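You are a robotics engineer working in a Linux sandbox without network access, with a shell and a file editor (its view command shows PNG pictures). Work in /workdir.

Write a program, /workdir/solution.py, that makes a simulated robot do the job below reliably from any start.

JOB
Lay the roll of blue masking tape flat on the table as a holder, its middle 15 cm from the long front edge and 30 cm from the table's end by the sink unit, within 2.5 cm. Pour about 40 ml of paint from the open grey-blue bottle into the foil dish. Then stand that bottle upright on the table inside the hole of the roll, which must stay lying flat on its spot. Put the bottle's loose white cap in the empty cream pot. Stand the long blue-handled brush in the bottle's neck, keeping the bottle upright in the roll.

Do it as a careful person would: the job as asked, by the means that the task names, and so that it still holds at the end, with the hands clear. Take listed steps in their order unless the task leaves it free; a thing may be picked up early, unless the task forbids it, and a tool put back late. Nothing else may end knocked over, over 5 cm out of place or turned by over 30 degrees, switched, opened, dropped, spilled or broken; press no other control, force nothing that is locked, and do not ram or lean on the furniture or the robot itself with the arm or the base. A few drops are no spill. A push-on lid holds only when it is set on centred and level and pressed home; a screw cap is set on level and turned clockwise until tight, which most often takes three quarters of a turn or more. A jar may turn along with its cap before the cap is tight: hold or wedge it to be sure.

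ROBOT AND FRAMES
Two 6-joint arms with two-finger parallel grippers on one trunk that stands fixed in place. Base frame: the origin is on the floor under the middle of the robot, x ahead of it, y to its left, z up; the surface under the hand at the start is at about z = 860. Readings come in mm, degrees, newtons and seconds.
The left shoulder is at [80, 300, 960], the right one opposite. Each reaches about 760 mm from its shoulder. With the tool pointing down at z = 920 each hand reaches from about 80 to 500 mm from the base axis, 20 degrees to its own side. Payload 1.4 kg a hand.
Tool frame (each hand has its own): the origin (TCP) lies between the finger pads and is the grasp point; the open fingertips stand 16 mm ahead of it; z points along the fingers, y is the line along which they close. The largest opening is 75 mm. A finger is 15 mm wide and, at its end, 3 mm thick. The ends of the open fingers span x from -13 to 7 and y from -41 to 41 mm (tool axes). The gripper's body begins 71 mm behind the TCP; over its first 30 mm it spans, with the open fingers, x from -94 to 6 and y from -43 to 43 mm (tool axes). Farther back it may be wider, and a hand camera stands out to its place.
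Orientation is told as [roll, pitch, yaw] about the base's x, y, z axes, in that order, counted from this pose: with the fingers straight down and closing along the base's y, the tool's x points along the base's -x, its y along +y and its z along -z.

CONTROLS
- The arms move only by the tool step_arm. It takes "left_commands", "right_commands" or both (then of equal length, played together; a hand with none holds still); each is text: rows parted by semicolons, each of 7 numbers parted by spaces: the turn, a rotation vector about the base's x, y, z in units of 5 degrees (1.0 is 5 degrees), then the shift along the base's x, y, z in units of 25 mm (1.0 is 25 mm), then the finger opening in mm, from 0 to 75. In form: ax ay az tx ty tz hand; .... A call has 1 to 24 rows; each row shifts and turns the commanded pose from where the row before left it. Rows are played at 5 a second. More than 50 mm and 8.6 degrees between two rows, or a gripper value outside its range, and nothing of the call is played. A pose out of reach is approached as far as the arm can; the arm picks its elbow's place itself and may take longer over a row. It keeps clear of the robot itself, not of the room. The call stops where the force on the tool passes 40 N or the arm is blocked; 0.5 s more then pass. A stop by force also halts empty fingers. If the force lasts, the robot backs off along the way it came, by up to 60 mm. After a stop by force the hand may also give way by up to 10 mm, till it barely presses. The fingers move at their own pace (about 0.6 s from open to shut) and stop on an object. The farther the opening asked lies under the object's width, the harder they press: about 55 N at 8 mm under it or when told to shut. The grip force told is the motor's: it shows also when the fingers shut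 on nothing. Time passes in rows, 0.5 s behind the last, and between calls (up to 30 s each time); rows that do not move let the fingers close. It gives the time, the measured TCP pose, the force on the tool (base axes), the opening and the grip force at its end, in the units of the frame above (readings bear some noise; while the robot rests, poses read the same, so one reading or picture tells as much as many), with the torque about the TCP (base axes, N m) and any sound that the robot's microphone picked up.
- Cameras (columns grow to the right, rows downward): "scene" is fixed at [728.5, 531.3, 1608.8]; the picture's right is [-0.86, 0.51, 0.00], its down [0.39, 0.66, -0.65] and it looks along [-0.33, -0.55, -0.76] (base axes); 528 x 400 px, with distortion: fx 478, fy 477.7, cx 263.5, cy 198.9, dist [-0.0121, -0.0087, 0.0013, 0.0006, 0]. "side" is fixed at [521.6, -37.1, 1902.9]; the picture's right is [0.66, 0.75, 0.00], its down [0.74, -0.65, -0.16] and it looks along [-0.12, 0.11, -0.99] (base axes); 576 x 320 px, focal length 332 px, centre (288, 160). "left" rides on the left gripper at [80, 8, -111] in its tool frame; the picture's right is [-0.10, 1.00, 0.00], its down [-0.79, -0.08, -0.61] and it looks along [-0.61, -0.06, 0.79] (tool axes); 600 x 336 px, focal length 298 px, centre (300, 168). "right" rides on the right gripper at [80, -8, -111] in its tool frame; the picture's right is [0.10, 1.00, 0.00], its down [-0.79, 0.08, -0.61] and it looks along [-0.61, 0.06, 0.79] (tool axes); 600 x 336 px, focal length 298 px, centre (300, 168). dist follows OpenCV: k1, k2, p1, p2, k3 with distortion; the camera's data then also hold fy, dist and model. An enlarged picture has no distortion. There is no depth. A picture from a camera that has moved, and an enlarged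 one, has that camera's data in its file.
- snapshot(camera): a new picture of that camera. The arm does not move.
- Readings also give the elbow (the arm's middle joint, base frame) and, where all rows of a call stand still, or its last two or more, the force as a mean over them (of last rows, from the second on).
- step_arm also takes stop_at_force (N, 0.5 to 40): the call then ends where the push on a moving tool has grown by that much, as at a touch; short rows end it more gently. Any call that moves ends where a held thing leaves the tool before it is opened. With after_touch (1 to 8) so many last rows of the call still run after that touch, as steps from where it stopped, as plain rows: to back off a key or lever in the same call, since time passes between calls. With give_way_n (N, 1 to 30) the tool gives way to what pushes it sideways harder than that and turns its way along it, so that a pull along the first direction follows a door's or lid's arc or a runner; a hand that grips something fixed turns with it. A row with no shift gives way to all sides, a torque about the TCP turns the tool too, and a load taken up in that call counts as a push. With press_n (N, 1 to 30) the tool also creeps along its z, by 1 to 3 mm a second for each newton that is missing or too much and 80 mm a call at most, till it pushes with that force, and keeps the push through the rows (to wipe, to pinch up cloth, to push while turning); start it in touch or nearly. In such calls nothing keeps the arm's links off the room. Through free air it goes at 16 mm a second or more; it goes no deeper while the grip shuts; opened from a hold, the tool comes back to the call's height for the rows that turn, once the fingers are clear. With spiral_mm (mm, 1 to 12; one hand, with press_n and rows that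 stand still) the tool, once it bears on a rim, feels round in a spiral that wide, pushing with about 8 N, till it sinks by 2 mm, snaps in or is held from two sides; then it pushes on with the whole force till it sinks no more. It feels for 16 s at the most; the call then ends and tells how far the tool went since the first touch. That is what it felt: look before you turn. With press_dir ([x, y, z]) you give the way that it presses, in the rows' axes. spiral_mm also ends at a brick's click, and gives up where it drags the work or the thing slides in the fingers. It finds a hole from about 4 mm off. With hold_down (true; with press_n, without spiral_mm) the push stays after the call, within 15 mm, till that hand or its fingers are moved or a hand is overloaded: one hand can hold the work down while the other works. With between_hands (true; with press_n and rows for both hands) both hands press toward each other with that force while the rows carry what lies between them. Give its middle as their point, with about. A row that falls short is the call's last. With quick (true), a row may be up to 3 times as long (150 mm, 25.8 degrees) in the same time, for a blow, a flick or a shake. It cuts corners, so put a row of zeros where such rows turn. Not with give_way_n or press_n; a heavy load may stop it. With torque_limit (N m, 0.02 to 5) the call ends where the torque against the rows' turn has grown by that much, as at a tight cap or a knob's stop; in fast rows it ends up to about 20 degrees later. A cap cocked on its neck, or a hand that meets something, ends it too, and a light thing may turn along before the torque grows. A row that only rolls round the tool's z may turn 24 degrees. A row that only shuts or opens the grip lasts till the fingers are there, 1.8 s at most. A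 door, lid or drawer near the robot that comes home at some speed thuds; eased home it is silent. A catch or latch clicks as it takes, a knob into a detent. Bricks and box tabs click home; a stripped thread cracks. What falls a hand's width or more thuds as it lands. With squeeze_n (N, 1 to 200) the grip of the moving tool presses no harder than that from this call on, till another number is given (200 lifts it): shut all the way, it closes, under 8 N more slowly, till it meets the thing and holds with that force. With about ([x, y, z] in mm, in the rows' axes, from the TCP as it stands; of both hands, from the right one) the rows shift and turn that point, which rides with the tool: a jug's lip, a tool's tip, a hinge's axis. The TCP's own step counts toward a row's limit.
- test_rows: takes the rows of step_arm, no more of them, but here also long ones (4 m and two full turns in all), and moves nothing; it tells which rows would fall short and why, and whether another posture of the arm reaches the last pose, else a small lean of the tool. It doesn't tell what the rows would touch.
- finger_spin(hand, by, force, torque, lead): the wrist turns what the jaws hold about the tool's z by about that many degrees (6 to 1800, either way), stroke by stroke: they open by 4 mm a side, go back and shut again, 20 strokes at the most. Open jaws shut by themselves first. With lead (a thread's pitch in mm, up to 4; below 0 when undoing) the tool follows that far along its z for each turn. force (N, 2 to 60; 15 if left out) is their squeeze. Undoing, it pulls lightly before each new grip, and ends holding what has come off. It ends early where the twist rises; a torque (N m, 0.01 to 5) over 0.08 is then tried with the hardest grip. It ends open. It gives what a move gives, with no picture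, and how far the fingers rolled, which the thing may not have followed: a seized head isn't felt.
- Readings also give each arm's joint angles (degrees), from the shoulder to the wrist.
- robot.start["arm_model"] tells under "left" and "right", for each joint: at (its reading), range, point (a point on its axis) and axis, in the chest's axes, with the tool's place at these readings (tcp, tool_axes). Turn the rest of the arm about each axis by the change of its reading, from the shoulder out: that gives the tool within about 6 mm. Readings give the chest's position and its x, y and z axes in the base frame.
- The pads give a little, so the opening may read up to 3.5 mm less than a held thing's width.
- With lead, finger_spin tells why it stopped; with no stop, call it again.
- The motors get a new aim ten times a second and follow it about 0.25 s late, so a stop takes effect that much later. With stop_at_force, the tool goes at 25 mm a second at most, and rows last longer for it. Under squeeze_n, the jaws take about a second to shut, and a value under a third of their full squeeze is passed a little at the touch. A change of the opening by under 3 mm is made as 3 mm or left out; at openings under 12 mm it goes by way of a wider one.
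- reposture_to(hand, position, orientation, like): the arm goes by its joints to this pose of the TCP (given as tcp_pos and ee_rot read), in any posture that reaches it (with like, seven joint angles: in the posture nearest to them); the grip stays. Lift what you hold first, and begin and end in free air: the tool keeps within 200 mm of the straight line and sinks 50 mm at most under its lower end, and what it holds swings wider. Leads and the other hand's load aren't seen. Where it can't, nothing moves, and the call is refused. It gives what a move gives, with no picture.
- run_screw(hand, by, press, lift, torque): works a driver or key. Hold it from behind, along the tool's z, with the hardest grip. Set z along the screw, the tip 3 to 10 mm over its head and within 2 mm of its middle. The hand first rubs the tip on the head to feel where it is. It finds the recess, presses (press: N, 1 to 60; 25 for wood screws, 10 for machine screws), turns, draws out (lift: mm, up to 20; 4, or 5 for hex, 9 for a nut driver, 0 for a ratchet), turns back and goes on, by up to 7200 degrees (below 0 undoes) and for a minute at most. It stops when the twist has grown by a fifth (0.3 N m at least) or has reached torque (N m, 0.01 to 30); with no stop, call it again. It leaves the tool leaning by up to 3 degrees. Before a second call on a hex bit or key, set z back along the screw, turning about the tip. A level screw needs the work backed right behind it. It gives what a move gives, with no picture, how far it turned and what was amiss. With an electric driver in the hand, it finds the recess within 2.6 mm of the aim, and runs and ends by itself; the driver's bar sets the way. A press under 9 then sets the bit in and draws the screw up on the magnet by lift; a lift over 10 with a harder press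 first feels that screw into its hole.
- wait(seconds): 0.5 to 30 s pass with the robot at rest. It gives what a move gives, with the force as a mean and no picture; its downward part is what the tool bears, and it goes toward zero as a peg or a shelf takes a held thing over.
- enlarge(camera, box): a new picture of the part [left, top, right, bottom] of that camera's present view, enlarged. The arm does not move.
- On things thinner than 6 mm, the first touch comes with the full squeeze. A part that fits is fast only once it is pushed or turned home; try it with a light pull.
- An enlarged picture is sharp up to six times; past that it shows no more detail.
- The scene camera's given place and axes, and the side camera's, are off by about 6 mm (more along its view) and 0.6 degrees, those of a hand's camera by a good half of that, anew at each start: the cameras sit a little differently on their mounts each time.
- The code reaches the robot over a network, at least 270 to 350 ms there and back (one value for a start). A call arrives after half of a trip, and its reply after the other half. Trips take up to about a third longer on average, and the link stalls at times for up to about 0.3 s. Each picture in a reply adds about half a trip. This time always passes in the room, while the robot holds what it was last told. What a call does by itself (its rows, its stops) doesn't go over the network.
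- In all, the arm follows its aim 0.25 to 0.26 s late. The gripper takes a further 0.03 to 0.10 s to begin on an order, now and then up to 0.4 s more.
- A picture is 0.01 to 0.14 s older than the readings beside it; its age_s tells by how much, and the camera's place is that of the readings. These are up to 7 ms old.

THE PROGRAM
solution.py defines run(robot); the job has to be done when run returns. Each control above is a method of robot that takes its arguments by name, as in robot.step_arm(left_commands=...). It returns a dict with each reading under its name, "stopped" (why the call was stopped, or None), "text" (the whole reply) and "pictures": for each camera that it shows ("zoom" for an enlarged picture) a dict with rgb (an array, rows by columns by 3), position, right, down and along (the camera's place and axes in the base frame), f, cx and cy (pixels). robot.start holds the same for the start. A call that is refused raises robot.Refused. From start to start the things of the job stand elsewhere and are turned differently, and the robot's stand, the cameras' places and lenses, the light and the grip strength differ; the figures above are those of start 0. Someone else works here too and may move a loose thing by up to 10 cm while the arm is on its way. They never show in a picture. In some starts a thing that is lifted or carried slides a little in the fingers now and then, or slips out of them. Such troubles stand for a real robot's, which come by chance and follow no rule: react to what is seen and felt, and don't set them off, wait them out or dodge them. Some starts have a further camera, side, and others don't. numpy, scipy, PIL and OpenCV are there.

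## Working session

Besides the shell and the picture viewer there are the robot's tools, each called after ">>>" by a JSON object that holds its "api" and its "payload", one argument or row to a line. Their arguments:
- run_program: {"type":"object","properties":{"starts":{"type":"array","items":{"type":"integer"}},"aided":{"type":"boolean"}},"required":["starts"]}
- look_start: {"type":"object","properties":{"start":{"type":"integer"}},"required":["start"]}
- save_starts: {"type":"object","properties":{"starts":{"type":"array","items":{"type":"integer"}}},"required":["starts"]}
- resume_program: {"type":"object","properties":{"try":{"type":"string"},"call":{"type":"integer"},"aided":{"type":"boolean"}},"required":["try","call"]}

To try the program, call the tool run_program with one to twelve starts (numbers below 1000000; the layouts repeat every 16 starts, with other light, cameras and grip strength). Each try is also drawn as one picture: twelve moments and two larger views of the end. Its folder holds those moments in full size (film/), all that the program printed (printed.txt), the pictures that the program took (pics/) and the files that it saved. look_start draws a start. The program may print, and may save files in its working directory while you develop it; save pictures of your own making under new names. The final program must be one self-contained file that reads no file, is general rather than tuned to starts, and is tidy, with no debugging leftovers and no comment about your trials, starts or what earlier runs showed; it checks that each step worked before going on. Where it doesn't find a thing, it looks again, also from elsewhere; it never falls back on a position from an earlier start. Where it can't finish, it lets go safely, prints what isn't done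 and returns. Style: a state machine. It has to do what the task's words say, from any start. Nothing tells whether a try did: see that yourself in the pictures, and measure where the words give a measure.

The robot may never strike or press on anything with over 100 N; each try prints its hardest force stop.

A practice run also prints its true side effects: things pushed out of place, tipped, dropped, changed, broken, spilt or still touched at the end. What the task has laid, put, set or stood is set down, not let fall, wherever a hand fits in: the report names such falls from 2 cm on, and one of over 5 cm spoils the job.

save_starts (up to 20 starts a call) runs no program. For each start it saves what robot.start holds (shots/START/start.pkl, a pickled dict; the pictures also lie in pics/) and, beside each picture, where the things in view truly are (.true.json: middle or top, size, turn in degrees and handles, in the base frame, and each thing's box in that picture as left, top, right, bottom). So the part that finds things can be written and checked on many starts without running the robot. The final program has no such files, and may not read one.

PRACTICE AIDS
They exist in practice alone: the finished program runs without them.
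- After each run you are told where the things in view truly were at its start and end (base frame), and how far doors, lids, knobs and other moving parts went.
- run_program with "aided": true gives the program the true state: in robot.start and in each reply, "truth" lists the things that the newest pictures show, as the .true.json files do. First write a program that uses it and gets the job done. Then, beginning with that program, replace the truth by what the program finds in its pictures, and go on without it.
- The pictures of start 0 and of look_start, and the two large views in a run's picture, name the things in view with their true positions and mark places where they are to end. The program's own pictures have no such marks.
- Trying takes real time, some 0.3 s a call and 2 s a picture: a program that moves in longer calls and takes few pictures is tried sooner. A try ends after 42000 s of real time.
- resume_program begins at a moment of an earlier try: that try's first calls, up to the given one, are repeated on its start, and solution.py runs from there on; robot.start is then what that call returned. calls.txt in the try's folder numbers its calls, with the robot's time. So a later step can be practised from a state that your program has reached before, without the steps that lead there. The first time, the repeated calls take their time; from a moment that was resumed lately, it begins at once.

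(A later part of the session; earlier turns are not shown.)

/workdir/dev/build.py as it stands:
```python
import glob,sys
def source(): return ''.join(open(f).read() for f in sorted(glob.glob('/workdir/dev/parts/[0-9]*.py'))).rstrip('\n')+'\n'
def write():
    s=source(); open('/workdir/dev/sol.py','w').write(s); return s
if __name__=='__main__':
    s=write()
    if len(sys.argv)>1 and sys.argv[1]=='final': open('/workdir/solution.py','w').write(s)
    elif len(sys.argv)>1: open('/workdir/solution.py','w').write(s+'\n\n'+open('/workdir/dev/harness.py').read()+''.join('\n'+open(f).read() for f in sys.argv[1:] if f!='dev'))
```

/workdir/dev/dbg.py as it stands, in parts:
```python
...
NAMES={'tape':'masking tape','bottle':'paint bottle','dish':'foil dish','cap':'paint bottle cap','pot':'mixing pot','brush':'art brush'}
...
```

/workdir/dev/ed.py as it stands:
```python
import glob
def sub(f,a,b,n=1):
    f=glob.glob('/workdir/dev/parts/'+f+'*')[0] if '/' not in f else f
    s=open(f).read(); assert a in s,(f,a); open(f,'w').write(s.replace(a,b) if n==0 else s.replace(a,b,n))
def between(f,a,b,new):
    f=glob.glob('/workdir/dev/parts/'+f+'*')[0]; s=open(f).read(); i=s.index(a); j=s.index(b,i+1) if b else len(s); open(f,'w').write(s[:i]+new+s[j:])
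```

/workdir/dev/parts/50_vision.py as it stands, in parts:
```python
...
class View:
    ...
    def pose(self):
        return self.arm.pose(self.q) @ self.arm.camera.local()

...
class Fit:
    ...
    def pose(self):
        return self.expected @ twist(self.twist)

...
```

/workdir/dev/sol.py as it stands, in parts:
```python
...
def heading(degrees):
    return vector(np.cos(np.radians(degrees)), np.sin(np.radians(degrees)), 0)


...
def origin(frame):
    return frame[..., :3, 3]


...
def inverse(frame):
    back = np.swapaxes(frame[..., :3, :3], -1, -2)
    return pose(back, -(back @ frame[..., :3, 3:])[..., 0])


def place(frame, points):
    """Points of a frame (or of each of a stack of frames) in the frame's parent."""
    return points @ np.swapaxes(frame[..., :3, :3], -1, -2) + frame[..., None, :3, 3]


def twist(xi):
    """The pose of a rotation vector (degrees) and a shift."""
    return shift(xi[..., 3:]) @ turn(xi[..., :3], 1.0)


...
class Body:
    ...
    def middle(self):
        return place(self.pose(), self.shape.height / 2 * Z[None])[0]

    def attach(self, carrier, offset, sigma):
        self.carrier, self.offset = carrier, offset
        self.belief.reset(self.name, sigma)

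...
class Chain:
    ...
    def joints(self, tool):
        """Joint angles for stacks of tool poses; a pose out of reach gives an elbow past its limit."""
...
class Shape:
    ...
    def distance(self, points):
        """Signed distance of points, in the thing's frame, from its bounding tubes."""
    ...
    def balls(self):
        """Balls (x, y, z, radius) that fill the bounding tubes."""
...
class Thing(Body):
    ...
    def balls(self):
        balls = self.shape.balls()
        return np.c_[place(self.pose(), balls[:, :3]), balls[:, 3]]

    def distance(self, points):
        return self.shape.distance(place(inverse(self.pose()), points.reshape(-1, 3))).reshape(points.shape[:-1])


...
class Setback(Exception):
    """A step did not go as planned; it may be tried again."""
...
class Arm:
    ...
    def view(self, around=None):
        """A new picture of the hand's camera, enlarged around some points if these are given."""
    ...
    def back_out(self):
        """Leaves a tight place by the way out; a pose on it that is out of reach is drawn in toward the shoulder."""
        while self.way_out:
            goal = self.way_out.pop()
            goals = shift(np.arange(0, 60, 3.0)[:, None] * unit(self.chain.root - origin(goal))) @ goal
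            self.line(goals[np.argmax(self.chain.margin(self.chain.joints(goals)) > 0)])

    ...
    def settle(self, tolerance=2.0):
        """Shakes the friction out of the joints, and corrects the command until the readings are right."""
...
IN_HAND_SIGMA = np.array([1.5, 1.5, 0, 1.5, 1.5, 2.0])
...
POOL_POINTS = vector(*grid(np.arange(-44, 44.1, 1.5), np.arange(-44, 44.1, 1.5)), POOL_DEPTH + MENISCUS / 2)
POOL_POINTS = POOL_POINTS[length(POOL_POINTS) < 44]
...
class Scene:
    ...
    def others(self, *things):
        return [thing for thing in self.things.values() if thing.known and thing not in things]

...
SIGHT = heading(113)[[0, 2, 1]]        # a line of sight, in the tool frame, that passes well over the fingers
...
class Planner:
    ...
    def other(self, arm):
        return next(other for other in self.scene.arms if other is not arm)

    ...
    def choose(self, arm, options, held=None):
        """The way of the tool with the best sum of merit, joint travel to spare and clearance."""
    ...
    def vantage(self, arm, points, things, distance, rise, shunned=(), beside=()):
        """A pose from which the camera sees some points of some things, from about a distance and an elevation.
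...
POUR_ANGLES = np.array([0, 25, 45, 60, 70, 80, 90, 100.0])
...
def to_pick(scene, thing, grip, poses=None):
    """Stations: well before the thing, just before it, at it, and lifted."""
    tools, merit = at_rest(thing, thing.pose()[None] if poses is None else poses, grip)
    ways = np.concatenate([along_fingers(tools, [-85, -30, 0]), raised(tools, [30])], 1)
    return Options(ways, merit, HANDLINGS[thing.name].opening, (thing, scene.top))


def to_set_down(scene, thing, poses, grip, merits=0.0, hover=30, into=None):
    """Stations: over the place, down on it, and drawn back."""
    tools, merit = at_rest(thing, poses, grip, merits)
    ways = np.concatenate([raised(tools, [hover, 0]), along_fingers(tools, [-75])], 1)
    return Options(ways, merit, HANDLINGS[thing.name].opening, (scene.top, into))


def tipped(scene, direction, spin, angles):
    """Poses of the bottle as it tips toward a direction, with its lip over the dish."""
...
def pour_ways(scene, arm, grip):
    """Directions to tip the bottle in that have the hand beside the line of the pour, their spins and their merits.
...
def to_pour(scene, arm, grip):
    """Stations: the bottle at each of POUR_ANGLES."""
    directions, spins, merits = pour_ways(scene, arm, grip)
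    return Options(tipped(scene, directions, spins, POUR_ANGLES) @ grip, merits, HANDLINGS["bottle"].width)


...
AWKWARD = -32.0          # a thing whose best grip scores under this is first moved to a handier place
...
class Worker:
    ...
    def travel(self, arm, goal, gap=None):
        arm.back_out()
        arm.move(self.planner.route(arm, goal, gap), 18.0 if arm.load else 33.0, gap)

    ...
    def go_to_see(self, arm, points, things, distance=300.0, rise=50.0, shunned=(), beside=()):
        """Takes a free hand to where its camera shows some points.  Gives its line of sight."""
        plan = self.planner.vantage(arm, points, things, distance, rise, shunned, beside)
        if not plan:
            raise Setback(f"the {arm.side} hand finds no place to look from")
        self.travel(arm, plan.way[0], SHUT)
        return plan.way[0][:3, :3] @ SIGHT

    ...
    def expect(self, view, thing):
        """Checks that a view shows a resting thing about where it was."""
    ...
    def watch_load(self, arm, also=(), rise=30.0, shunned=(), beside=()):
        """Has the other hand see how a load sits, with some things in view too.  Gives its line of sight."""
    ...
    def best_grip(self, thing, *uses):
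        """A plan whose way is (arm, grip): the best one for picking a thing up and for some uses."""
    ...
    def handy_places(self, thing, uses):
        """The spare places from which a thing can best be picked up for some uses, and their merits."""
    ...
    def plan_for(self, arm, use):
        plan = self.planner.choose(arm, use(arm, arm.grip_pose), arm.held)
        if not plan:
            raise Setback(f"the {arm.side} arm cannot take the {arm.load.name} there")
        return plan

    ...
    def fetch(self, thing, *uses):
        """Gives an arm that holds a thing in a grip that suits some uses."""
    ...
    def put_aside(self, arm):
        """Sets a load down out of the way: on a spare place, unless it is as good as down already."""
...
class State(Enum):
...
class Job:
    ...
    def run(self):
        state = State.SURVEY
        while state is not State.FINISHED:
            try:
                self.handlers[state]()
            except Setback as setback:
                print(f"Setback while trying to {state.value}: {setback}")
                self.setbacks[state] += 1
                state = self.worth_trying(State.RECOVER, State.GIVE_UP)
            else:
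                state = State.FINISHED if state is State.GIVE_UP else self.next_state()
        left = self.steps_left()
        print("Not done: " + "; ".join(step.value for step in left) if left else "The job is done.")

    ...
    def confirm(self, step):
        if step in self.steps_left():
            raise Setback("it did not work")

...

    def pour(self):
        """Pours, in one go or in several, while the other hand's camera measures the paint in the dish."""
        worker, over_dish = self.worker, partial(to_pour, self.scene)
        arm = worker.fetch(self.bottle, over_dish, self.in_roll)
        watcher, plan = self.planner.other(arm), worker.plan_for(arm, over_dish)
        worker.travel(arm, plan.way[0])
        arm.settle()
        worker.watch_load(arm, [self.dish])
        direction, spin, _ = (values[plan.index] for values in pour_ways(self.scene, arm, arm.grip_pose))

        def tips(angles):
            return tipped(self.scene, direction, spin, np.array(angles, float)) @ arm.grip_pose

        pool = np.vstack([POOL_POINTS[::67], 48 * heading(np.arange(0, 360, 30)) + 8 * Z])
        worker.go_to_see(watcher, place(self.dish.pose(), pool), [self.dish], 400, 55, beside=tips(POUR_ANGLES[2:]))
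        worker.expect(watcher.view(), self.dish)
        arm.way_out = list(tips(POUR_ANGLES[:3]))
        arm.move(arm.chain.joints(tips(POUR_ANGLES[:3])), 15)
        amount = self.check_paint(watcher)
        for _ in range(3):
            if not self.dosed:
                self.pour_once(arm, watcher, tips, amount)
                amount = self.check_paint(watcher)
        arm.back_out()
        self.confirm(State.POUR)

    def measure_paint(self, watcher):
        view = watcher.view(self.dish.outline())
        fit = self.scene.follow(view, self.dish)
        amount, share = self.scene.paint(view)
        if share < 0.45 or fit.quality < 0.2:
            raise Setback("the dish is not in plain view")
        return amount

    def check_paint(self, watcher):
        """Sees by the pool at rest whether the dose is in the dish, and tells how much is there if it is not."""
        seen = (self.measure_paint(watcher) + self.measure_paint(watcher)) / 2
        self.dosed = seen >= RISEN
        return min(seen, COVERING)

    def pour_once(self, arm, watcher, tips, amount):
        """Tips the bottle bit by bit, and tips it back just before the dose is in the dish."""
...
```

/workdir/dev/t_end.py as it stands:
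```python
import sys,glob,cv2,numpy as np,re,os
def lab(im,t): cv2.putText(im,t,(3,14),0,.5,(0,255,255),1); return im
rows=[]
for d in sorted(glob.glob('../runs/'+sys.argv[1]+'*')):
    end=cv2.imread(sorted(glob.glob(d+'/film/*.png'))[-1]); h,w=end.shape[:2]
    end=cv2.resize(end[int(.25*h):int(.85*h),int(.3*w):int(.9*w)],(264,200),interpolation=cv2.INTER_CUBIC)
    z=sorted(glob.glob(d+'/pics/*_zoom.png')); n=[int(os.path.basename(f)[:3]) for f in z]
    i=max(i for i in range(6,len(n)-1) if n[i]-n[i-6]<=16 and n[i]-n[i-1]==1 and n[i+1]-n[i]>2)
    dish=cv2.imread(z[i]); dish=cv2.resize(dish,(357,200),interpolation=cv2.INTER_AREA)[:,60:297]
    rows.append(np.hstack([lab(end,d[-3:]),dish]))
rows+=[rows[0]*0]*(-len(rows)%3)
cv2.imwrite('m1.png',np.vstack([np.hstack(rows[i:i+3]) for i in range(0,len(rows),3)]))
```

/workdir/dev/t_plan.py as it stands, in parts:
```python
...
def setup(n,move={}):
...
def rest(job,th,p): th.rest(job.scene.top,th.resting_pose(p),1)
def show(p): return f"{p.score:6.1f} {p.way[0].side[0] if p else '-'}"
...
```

```bash
cd /workdir/dev; grep -l "not in plain view" ../runs/*/out.txt; cat > t_van2.py <<'E'
from t_plan import *
rng=np.random.default_rng(int(sys.argv[1]))
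for n in range(16):
  out=[]
  for rep in range(4):
    move={k:np.r_[rng.normal(0,6,2),0] for k in NAMES}
    if rep==3: move['bottle']=np.r_[rng.uniform(-50,10),rng.uniform(30,90),0]
    job=setup(n,move); w=job.worker; sc=job.scene; rest(job,job.tape,job.spot); use=partial(to_pour,sc)
    p=w.best_grip(job.bottle,use,job.in_roll)
    if not p: out.append('none'); continue
    arm,grip=p.way; job.bottle.attach(arm,inverse(grip)@twist(rng.normal(0,1,6)*IN_HAND_SIGMA),IN_HAND_SIGMA); arm.load=job.bottle; arm.gap=51; wt=w.planner.other(arm)
    t0=time.process_time()
    try: plan=job.plan_pour(arm) if hasattr(job,'plan_pour') else w.plan_for(arm,use)
    except Setback as e: out.append(arm.side[0]+' noplan'); continue
    dt=time.process_time()-t0
    arm.q=arm.aim=arm.chain.joints(plan.way[0])
    pool=np.vstack([POOL_POINTS[::67], 48 * heading(np.arange(0, 360, 30)) + 8 * Z])
    v=w.planner.vantage(wt,place(job.dish.pose(),pool),[job.dish],400,55,beside=plan.way[2:])
    el=np.degrees(np.arcsin(-(v.way[0][:3,:3]@SIGHT)[2])) if v else -1
    out.append(f'{arm.side[0]} p{plan.score:4.0f} v{v.score:4.0f} el{el:3.0f} {dt:.1f}s')
  print(f'{n:2d}',' | '.join(out),flush=True)
E
python t_van2.py 0
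```

```text
../runs/017_start5/out.txt
../runs/020_start200/out.txt
 0 l p -14 v  68 el 19 0.0s | l p  -6 v  86 el 53 0.0s | l p   2 v  86 el 53 0.0s | r p  -8 v  81 el 44 0.0s
 1 r p   2 v  81 el 45 0.0s | r p -13 v  68 el 19 0.0s | r p  -8 v  80 el 45 0.0s | r p  -3 v  81 el 45 0.0s
 2 r p  -0 v  81 el 45 0.0s | r p   3 v  79 el 45 0.0s | r p   3 v  79 el 45 0.0s | r p   2 v  78 el 45 0.0s
 3 r p  -2 v  81 el 45 0.0s | r p  -6 v  79 el 45 0.0s | r p  -9 v  62 el 10 0.0s | r p   2 v  81 el 45 0.0s
 4 r p   2 v  81 el 45 0.0s | r p  -2 v  81 el 45 0.0s | r p   1 v  81 el 45 0.0s | r p   1 v  81 el 45 0.0s
 5 l p  -2 v  86 el 53 0.0s | l p   3 v  86 el 53 0.0s | l p   3 v  86 el 53 0.0s | r p   2 v  81 el 45 0.0s
 6 r p   3 v  76 el 36 0.0s | r p  -2 v  76 el 36 0.0s | r p  -5 v  76 el 36 0.0s | r p   3 v  76 el 36 0.0s
 7 l p   3 v  86 el 53 0.0s | l p   3 v  86 el 53 0.0s | l p   3 v  86 el 53 0.0s | l p   1 v  86 el 53 0.0s
 8 r p  -0 v  74 el 36 0.0s | r p  -2 v  74 el 36 0.0s | r p   2 v  74 el 36 0.0s | r p   2 v  74 el 36 0.0s
 9 r p   2 v  81 el 45 0.0s | r p   3 v  81 el 45 0.0s | r p  -0 v  81 el 45 0.0s | r p   3 v  81 el 45 0.0s
10 r p -11 v  68 el 19 0.0s | r p  -1 v  81 el 45 0.0s | r p   2 v  81 el 45 0.0s | r p   4 v  81 el 45 0.0s
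11 r p   1 v  81 el 45 0.0s | r p   3 v  81 el 45 0.0s | r p   3 v  81 el 45 0.0s | r p   2 v  81 el 45 0.0s
12 r p   3 v  81 el 45 0.0s | r p   3 v  78 el 45 0.0s | r p  -1 v  81 el 45 0.0s | r p   2 v  81 el 45 0.0s
13 r p   1 v  81 el 45 0.0s | r p   2 v  80 el 45 0.0s | r p   0 v  79 el 45 0.0s | r p   1 v  80 el 45 0.0s
14 r p  -7 v  80 el 45 0.0s | r p   3 v  79 el 45 0.0s | r p   4 v  79 el 45 0.0s | r p   3 v  80 el 45 0.0s
15 r p   2 v  81 el 45 0.0s | r p   4 v  81 el 45 0.0s | r p   0 v  81 el 45 0.0s | r p  -8 v  81 el 45 0.0s
```

```bash
cd /workdir/dev; python - <<'E'
from ed import *
between('90','    def pour(self):','    def measure_paint','''    def pour(self):
        """Pours, in one go or in several, while the other hand's camera measures the paint in the dish."""
        worker = self.worker
        arm = worker.fetch(self.bottle, partial(to_pour, self.scene), self.in_roll)
        watcher, plan = self.planner.other(arm), self.plan_pour(arm)
        worker.travel(arm, plan.way[0])
        arm.settle()
        worker.watch_load(arm, [self.dish])
        direction, spin, _ = (values[plan.index] for values in pour_ways(self.scene, arm, arm.grip_pose))

        def tips(angles):
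            return tipped(self.scene, direction, spin, np.array(angles, float)) @ arm.grip_pose

        worker.go_to_see(watcher, *self.into_dish, beside=tips(POUR_ANGLES[2:]))
        worker.expect(watcher.view(), self.dish)
        arm.way_out = list(tips(POUR_ANGLES[:3]))
        arm.move(arm.chain.joints(tips(POUR_ANGLES[:3])), 15)
        amount = self.check_paint(watcher)
        for _ in range(3):
            if not self.dosed:
                self.pour_once(arm, watcher, tips, amount)
                amount = self.check_paint(watcher)
        arm.back_out()
        self.confirm(State.POUR)

    @property
    def into_dish(self):
        """What to look at to measure the paint, and from what distance and elevation."""
        pool = np.vstack([POOL_POINTS[::67], 48 * heading(np.arange(0, 360, 30)) + 8 * Z])
        return place(self.dish.pose(), pool), [self.dish], 400, 55

    def plan_pour(self, arm):
        """The best way to tip the bottle that lets the other hand look over the dish's rim meanwhile."""
        options = to_pour(self.scene, arm, arm.grip_pose)
        while plan := self.planner.choose(arm, options, arm.held):
            look = self.planner.vantage(self.planner.other(arm), *self.into_dish, beside=plan.way[2:])
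            if look and (look.way[0][:3, :3] @ SIGHT)[2] < -0.5:
                return plan
            options.merit[plan.index] = -np.inf
        self.worker.put_aside(arm)
        raise Setback("the other hand cannot watch the pour with the bottle in this grip")

''')
sub('/workdir/dev/t_van2.py',"arm,grip=p.way; job","arm,grip=p.way; arm.q=arm.aim=arm.chain.joints(w.planner.choose(arm,to_pick(sc,job.bottle,grip)).way[3]); w.put_aside=lambda a:0; job")
sub('/workdir/dev/t_van2.py',"v{v.score:4.0f} el{el:3.0f} {dt:.1f}s","({w.plan_for(arm,use).score:3.0f}) v{v.score:3.0f} el{el:3.0f} {dt:.1f}s")
E
python build.py; python t_van2.py 0
```

```text
 0 l p -17 (-14) v 70 el 44 0.9s | l p  -6 ( -6) v 86 el 53 0.1s | l p   2 (  2) v 86 el 53 0.1s | r p  -8 ( -8) v 81 el 44 0.1s
 1 r p   2 (  2) v 81 el 45 0.1s | r p -17 (-13) v 80 el 45 0.9s | r p  -8 ( -8) v 80 el 45 0.2s | r p  -3 ( -3) v 81 el 45 0.1s
 2 r p  -0 ( -0) v 81 el 45 0.1s | r p   3 (  3) v 79 el 45 0.2s | r p   3 (  3) v 79 el 45 0.1s | r p   2 (  2) v 78 el 45 0.2s
 3 r p  -2 ( -2) v 81 el 45 0.1s | r p  -6 ( -6) v 79 el 45 0.1s | r p -16 ( -9) v 81 el 45 1.3s | r p   2 (  2) v 81 el 45 0.1s
 4 r p   2 (  2) v 81 el 45 0.1s | r p  -2 ( -2) v 81 el 45 0.1s | r p   1 (  1) v 81 el 45 0.1s | r p   1 (  1) v 81 el 45 0.1s
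 5 l p  -2 ( -2) v 86 el 53 0.1s | l p   3 (  3) v 86 el 53 0.1s | l p   3 (  3) v 86 el 53 0.1s | r p   2 (  2) v 81 el 45 0.1s
 6 r p   3 (  3) v 76 el 36 0.1s | r p  -2 ( -2) v 76 el 36 0.1s | r p  -5 ( -5) v 76 el 36 0.1s | r p   3 (  3) v 76 el 36 0.1s
 7 l p   3 (  3) v 86 el 53 0.1s | l p   3 (  3) v 86 el 53 0.1s | l p   3 (  3) v 86 el 53 0.1s | l p   1 (  1) v 86 el 53 0.1s
 8 r p  -0 ( -0) v 74 el 36 0.1s | r p  -2 ( -2) v 74 el 36 0.1s | r p   2 (  2) v 74 el 36 0.1s | r p   1 (  2) v 74 el 36 0.6s
 9 r p   2 (  2) v 81 el 45 0.1s | r p   3 (  3) v 81 el 45 0.1s | r p  -0 ( -0) v 81 el 45 0.2s | r p   3 (  3) v 81 el 45 0.4s
10 r p -11 (-11) v 79 el 45 0.2s | r p  -1 ( -1) v 81 el 45 0.1s | r p   2 (  2) v 81 el 45 0.1s | r p   4 (  4) v 81 el 45 0.1s
11 r p   1 (  1) v 81 el 45 0.1s | r p   3 (  3) v 81 el 45 0.1s | r p   3 (  3) v 81 el 45 0.1s | r p   2 (  2) v 81 el 45 0.1s
12 r p   3 (  3) v 81 el 45 0.1s | r p   3 (  3) v 78 el 45 0.2s | r p  -1 ( -1) v 81 el 45 0.1s | r p   2 (  2) v 81 el 45 0.2s
13 r p   1 (  1) v 81 el 45 0.1s | r p   2 (  2) v 80 el 45 0.1s | r p   0 (  0) v 79 el 45 0.1s | r p   1 (  1) v 80 el 45 0.1s
14 r p  -7 ( -7) v 80 el 45 0.1s | r p   3 (  3) v 79 el 45 0.1s | r p   4 (  4) v 79 el 45 0.1s | r p   3 (  3) v 80 el 45 0.1s
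15 r p   2 (  2) v 81 el 45 0.1s | r p   4 (  4) v 81 el 45 0.1s | r p   0 (  0) v 81 el 45 0.1s | r p  -8 ( -8) v 81 el 45 0.1s
```

```bash
cd /workdir/dev; grep -h "^Setback" ../runs/01[89]*/out.txt ../runs/02[056]*/out.txt ../runs/027*/printed.txt | sed 's/Setback while trying to //; s/stopped in row [0-9]* //' | cut -c1-100 | sort | uniq -c | sort -rn; python t_van2.py 1 | tr '|' '\n' | grep -c "el [3-6]"; cat > t_moved.py <<'E'
from t_plan import *
rng=np.random.default_rng(int(sys.argv[1])); bad=0; N=0
for n in range(16):
  for name in ('tape','bottle','cap','brush'):
    for rep in range(2):
      while True:
        mv=rng.uniform(60,100)*heading(rng.uniform(0,360)); job=setup(n,{name:mv}); w=job.worker; sc=job.scene; th=sc.things[name]
        if name!='tape': rest(job,job.tape,job.spot)
        if name in('cap','brush'): rest(job,job.bottle,job.spot)
        b=th.balls(); x=b[:,0]-origin(sc.corner.pose())[0]
        if (x-b[:,3]).min()>5 and (x+b[:,3]).max()<300 and min((o.distance(b[:,:3])-b[:,3]).min() for o in sc.others(th))>10: break
      uses={'tape':[job.on_spot],'bottle':[partial(to_pour,sc),job.in_roll],'cap':[partial(into_pot,sc)],'brush':[partial(into_bottle,sc)]}[name]
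      p=w.best_grip(th,*uses); N+=1
      if p.score<AWKWARD:
        poses,merits,ease=w.handy_places(th,uses); q=w.best_grip(th,lambda _,g:to_set_down(sc,th,poses,g,merits))
        if not p and not q: bad+=1; print(n,name,mv.round(),th.middle.round(),show(p),f'ease {ease:.0f} move',show(q),flush=True)
print(bad,N)
E
timeout 550 python t_moved.py 0
```

```text
     12 put everything down: 75.1 is not a number from 0 to 75
     12 find the things: 75.1 is not a number from 0 to 75
      6 stand the brush in the bottle: there is no good grip on the brush
      6 put the cap in the pot: the fingers missed the cap
      6 put everything down: row 1 steps farther than a row can; nothing moved
      6 pour the paint into the dish: it did not work
      6 lay the tape roll on its spot: row 1 steps farther than a row can; nothing moved
      5 stand the brush in the bottle: the brush has been moved
      5 lay the tape roll on its spot: the tape has been moved
      4 pour the paint into the dish: the bottle does not get down to the table
      4 pour the paint into the dish: (right hand): the held thing left the tool; the commanded pose is now 
      2 stand the brush in the bottle: the brush is not to be found
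      2 stand the brush in the bottle: (right hand): the held thing left the tool; the commanded pose is now
      2 recover from a setback: 75.1 is not a number from 0 to 75
      2 pour the paint into the dish: the dish is not in plain view
      2 lay the tape roll on its spot: the left arm does not reach
      2 lay the tape roll on its spot: (left hand): the held thing left the tool; the commanded pose is now 
      1 stand the brush in the bottle: the right arm does not reach
      1 stand the brush in the bottle: the left arm does not reach
      1 stand the brush in the bottle: the brush has slid in the fingers
      1 stand the brush in the bottle: (left hand): the held thing left the tool; the commanded pose is now 
      1 recover from a setback: row 1 steps farther than a row can; nothing moved
      1 put the cap in the pot: the left arm does not reach
      1 put the cap in the pot: the cap does not get into the pot
      1 put the cap in the pot: (right hand): the held thing left the tool; the commanded pose is now the me
      1 pour the paint into the dish: (left hand): the held thing left the tool; the commanded pose is now t
63
0 128
```

```bash
cd /workdir/dev; python t_van2.py 1 | tr '|' '\n' | grep -v "el [3-6]"; python t_van2.py 2 | grep -v "el [3-6].*el [3-6].*el [3-6].*el [3-6]"
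```

```text
 r noplan
 6 r p   3 (  3) v 76 el 36 0.2s | r p  -7 ( -7) v 76 el 36 0.2s | r p   3 (  3) v 76 el 36 0.1s | r noplan
```

```bash
cd /workdir/dev; python build.py final; awk 'length>122' ../solution.py; python -c "import sol; print('ok')"; cp ../solution.py ../solution_v2.py; md5sum ../solution.py
```

```text
ok
3663d731fcf77aef27c7514777cd229a  ../solution.py
```

>>> {"api": "run_program", "payload": {
  "starts": [311],
  "aided": true
}}

```text
start 311: the program ran to its end; ended at 683 s after 299 calls; force stops 0; side effects: none; picture: runs/028_start311/film.png
truly, at the start (base frame, mm): masking tape middle [516.0, 238.0, 872.0], turned -156.0 degrees; steel table top [830.0, -250.0, 860.0], turned -180.0 degrees; paint bottle middle [486.0, -36.0, 933.0], turned -140.0 degrees; foil dish middle [520.0, -150.0, 872.0], turned -180.0 degrees; paint bottle cap middle [450.0, 50.0, 868.0], turned -180.0 degrees; mixing pot middle [581.0, -23.0, 890.0], turned 14.0 degrees; art brush middle [499.0, -355.0, 865.0], turned 14.0 degrees; paint blue top [486.0, -36.0, 864.0], turned -140.0 degrees; glue stick middle [690.0, -270.0, 904.0], turned -90.0 degrees; glue stick cap middle [690.0, -270.0, 943.0], turned -90.0 degrees; rubber stamp middle [690.0, -370.0, 899.0], turned -102.0 degrees; flower painting middle [705.0, 370.0, 860.0], turned -169.0 degrees; sun painting middle [720.0, 255.0, 860.0], turned 172.0 degrees; blunt pencil middle [721.0, -208.0, 864.0], turned -82.0 degrees; blunt pencil middle [708.0, -172.0, 864.0], turned -91.0 degrees; blank card middle [705.0, 139.0, 860.0], turned -176.0 degrees
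truly, at the end (base frame, mm): masking tape middle [521.0, 150.0, 872.0], turned -162.0 degrees; steel table top [830.0, -250.0, 860.0], turned -180.0 degrees; paint bottle middle [523.0, 146.0, 933.0], turned -128.0 degrees; foil dish middle [520.0, -150.0, 872.0], turned 180.0 degrees; paint bottle cap middle [589.0, -18.0, 872.0], turned 164.0 degrees; mixing pot middle [581.0, -23.0, 890.0], turned 14.0 degrees; art brush middle [519.0, 144.0, 976.0], turned 9.0 degrees; paint blue top [523.0, 146.0, 864.0], turned -128.0 degrees; glue stick cap middle [690.0, -270.0, 943.0], turned -90.0 degrees; glue stick middle [690.0, -270.0, 904.0], turned -90.0 degrees; rubber stamp middle [690.0, -370.0, 899.0], turned -102.0 degrees
truly, parts that move: turntable plate turns from 0 (shut) to 360 (open) degrees: 0 at the start, 0 to 0 on the way, 0 at the end; ink pad lid turns from 0 (shut) to 115 (open) degrees: -0 at the start, -0 to -0 on the way, -0 at the end
The dish holds about 40 ml by the bottle's tilt.
The job is done.
```

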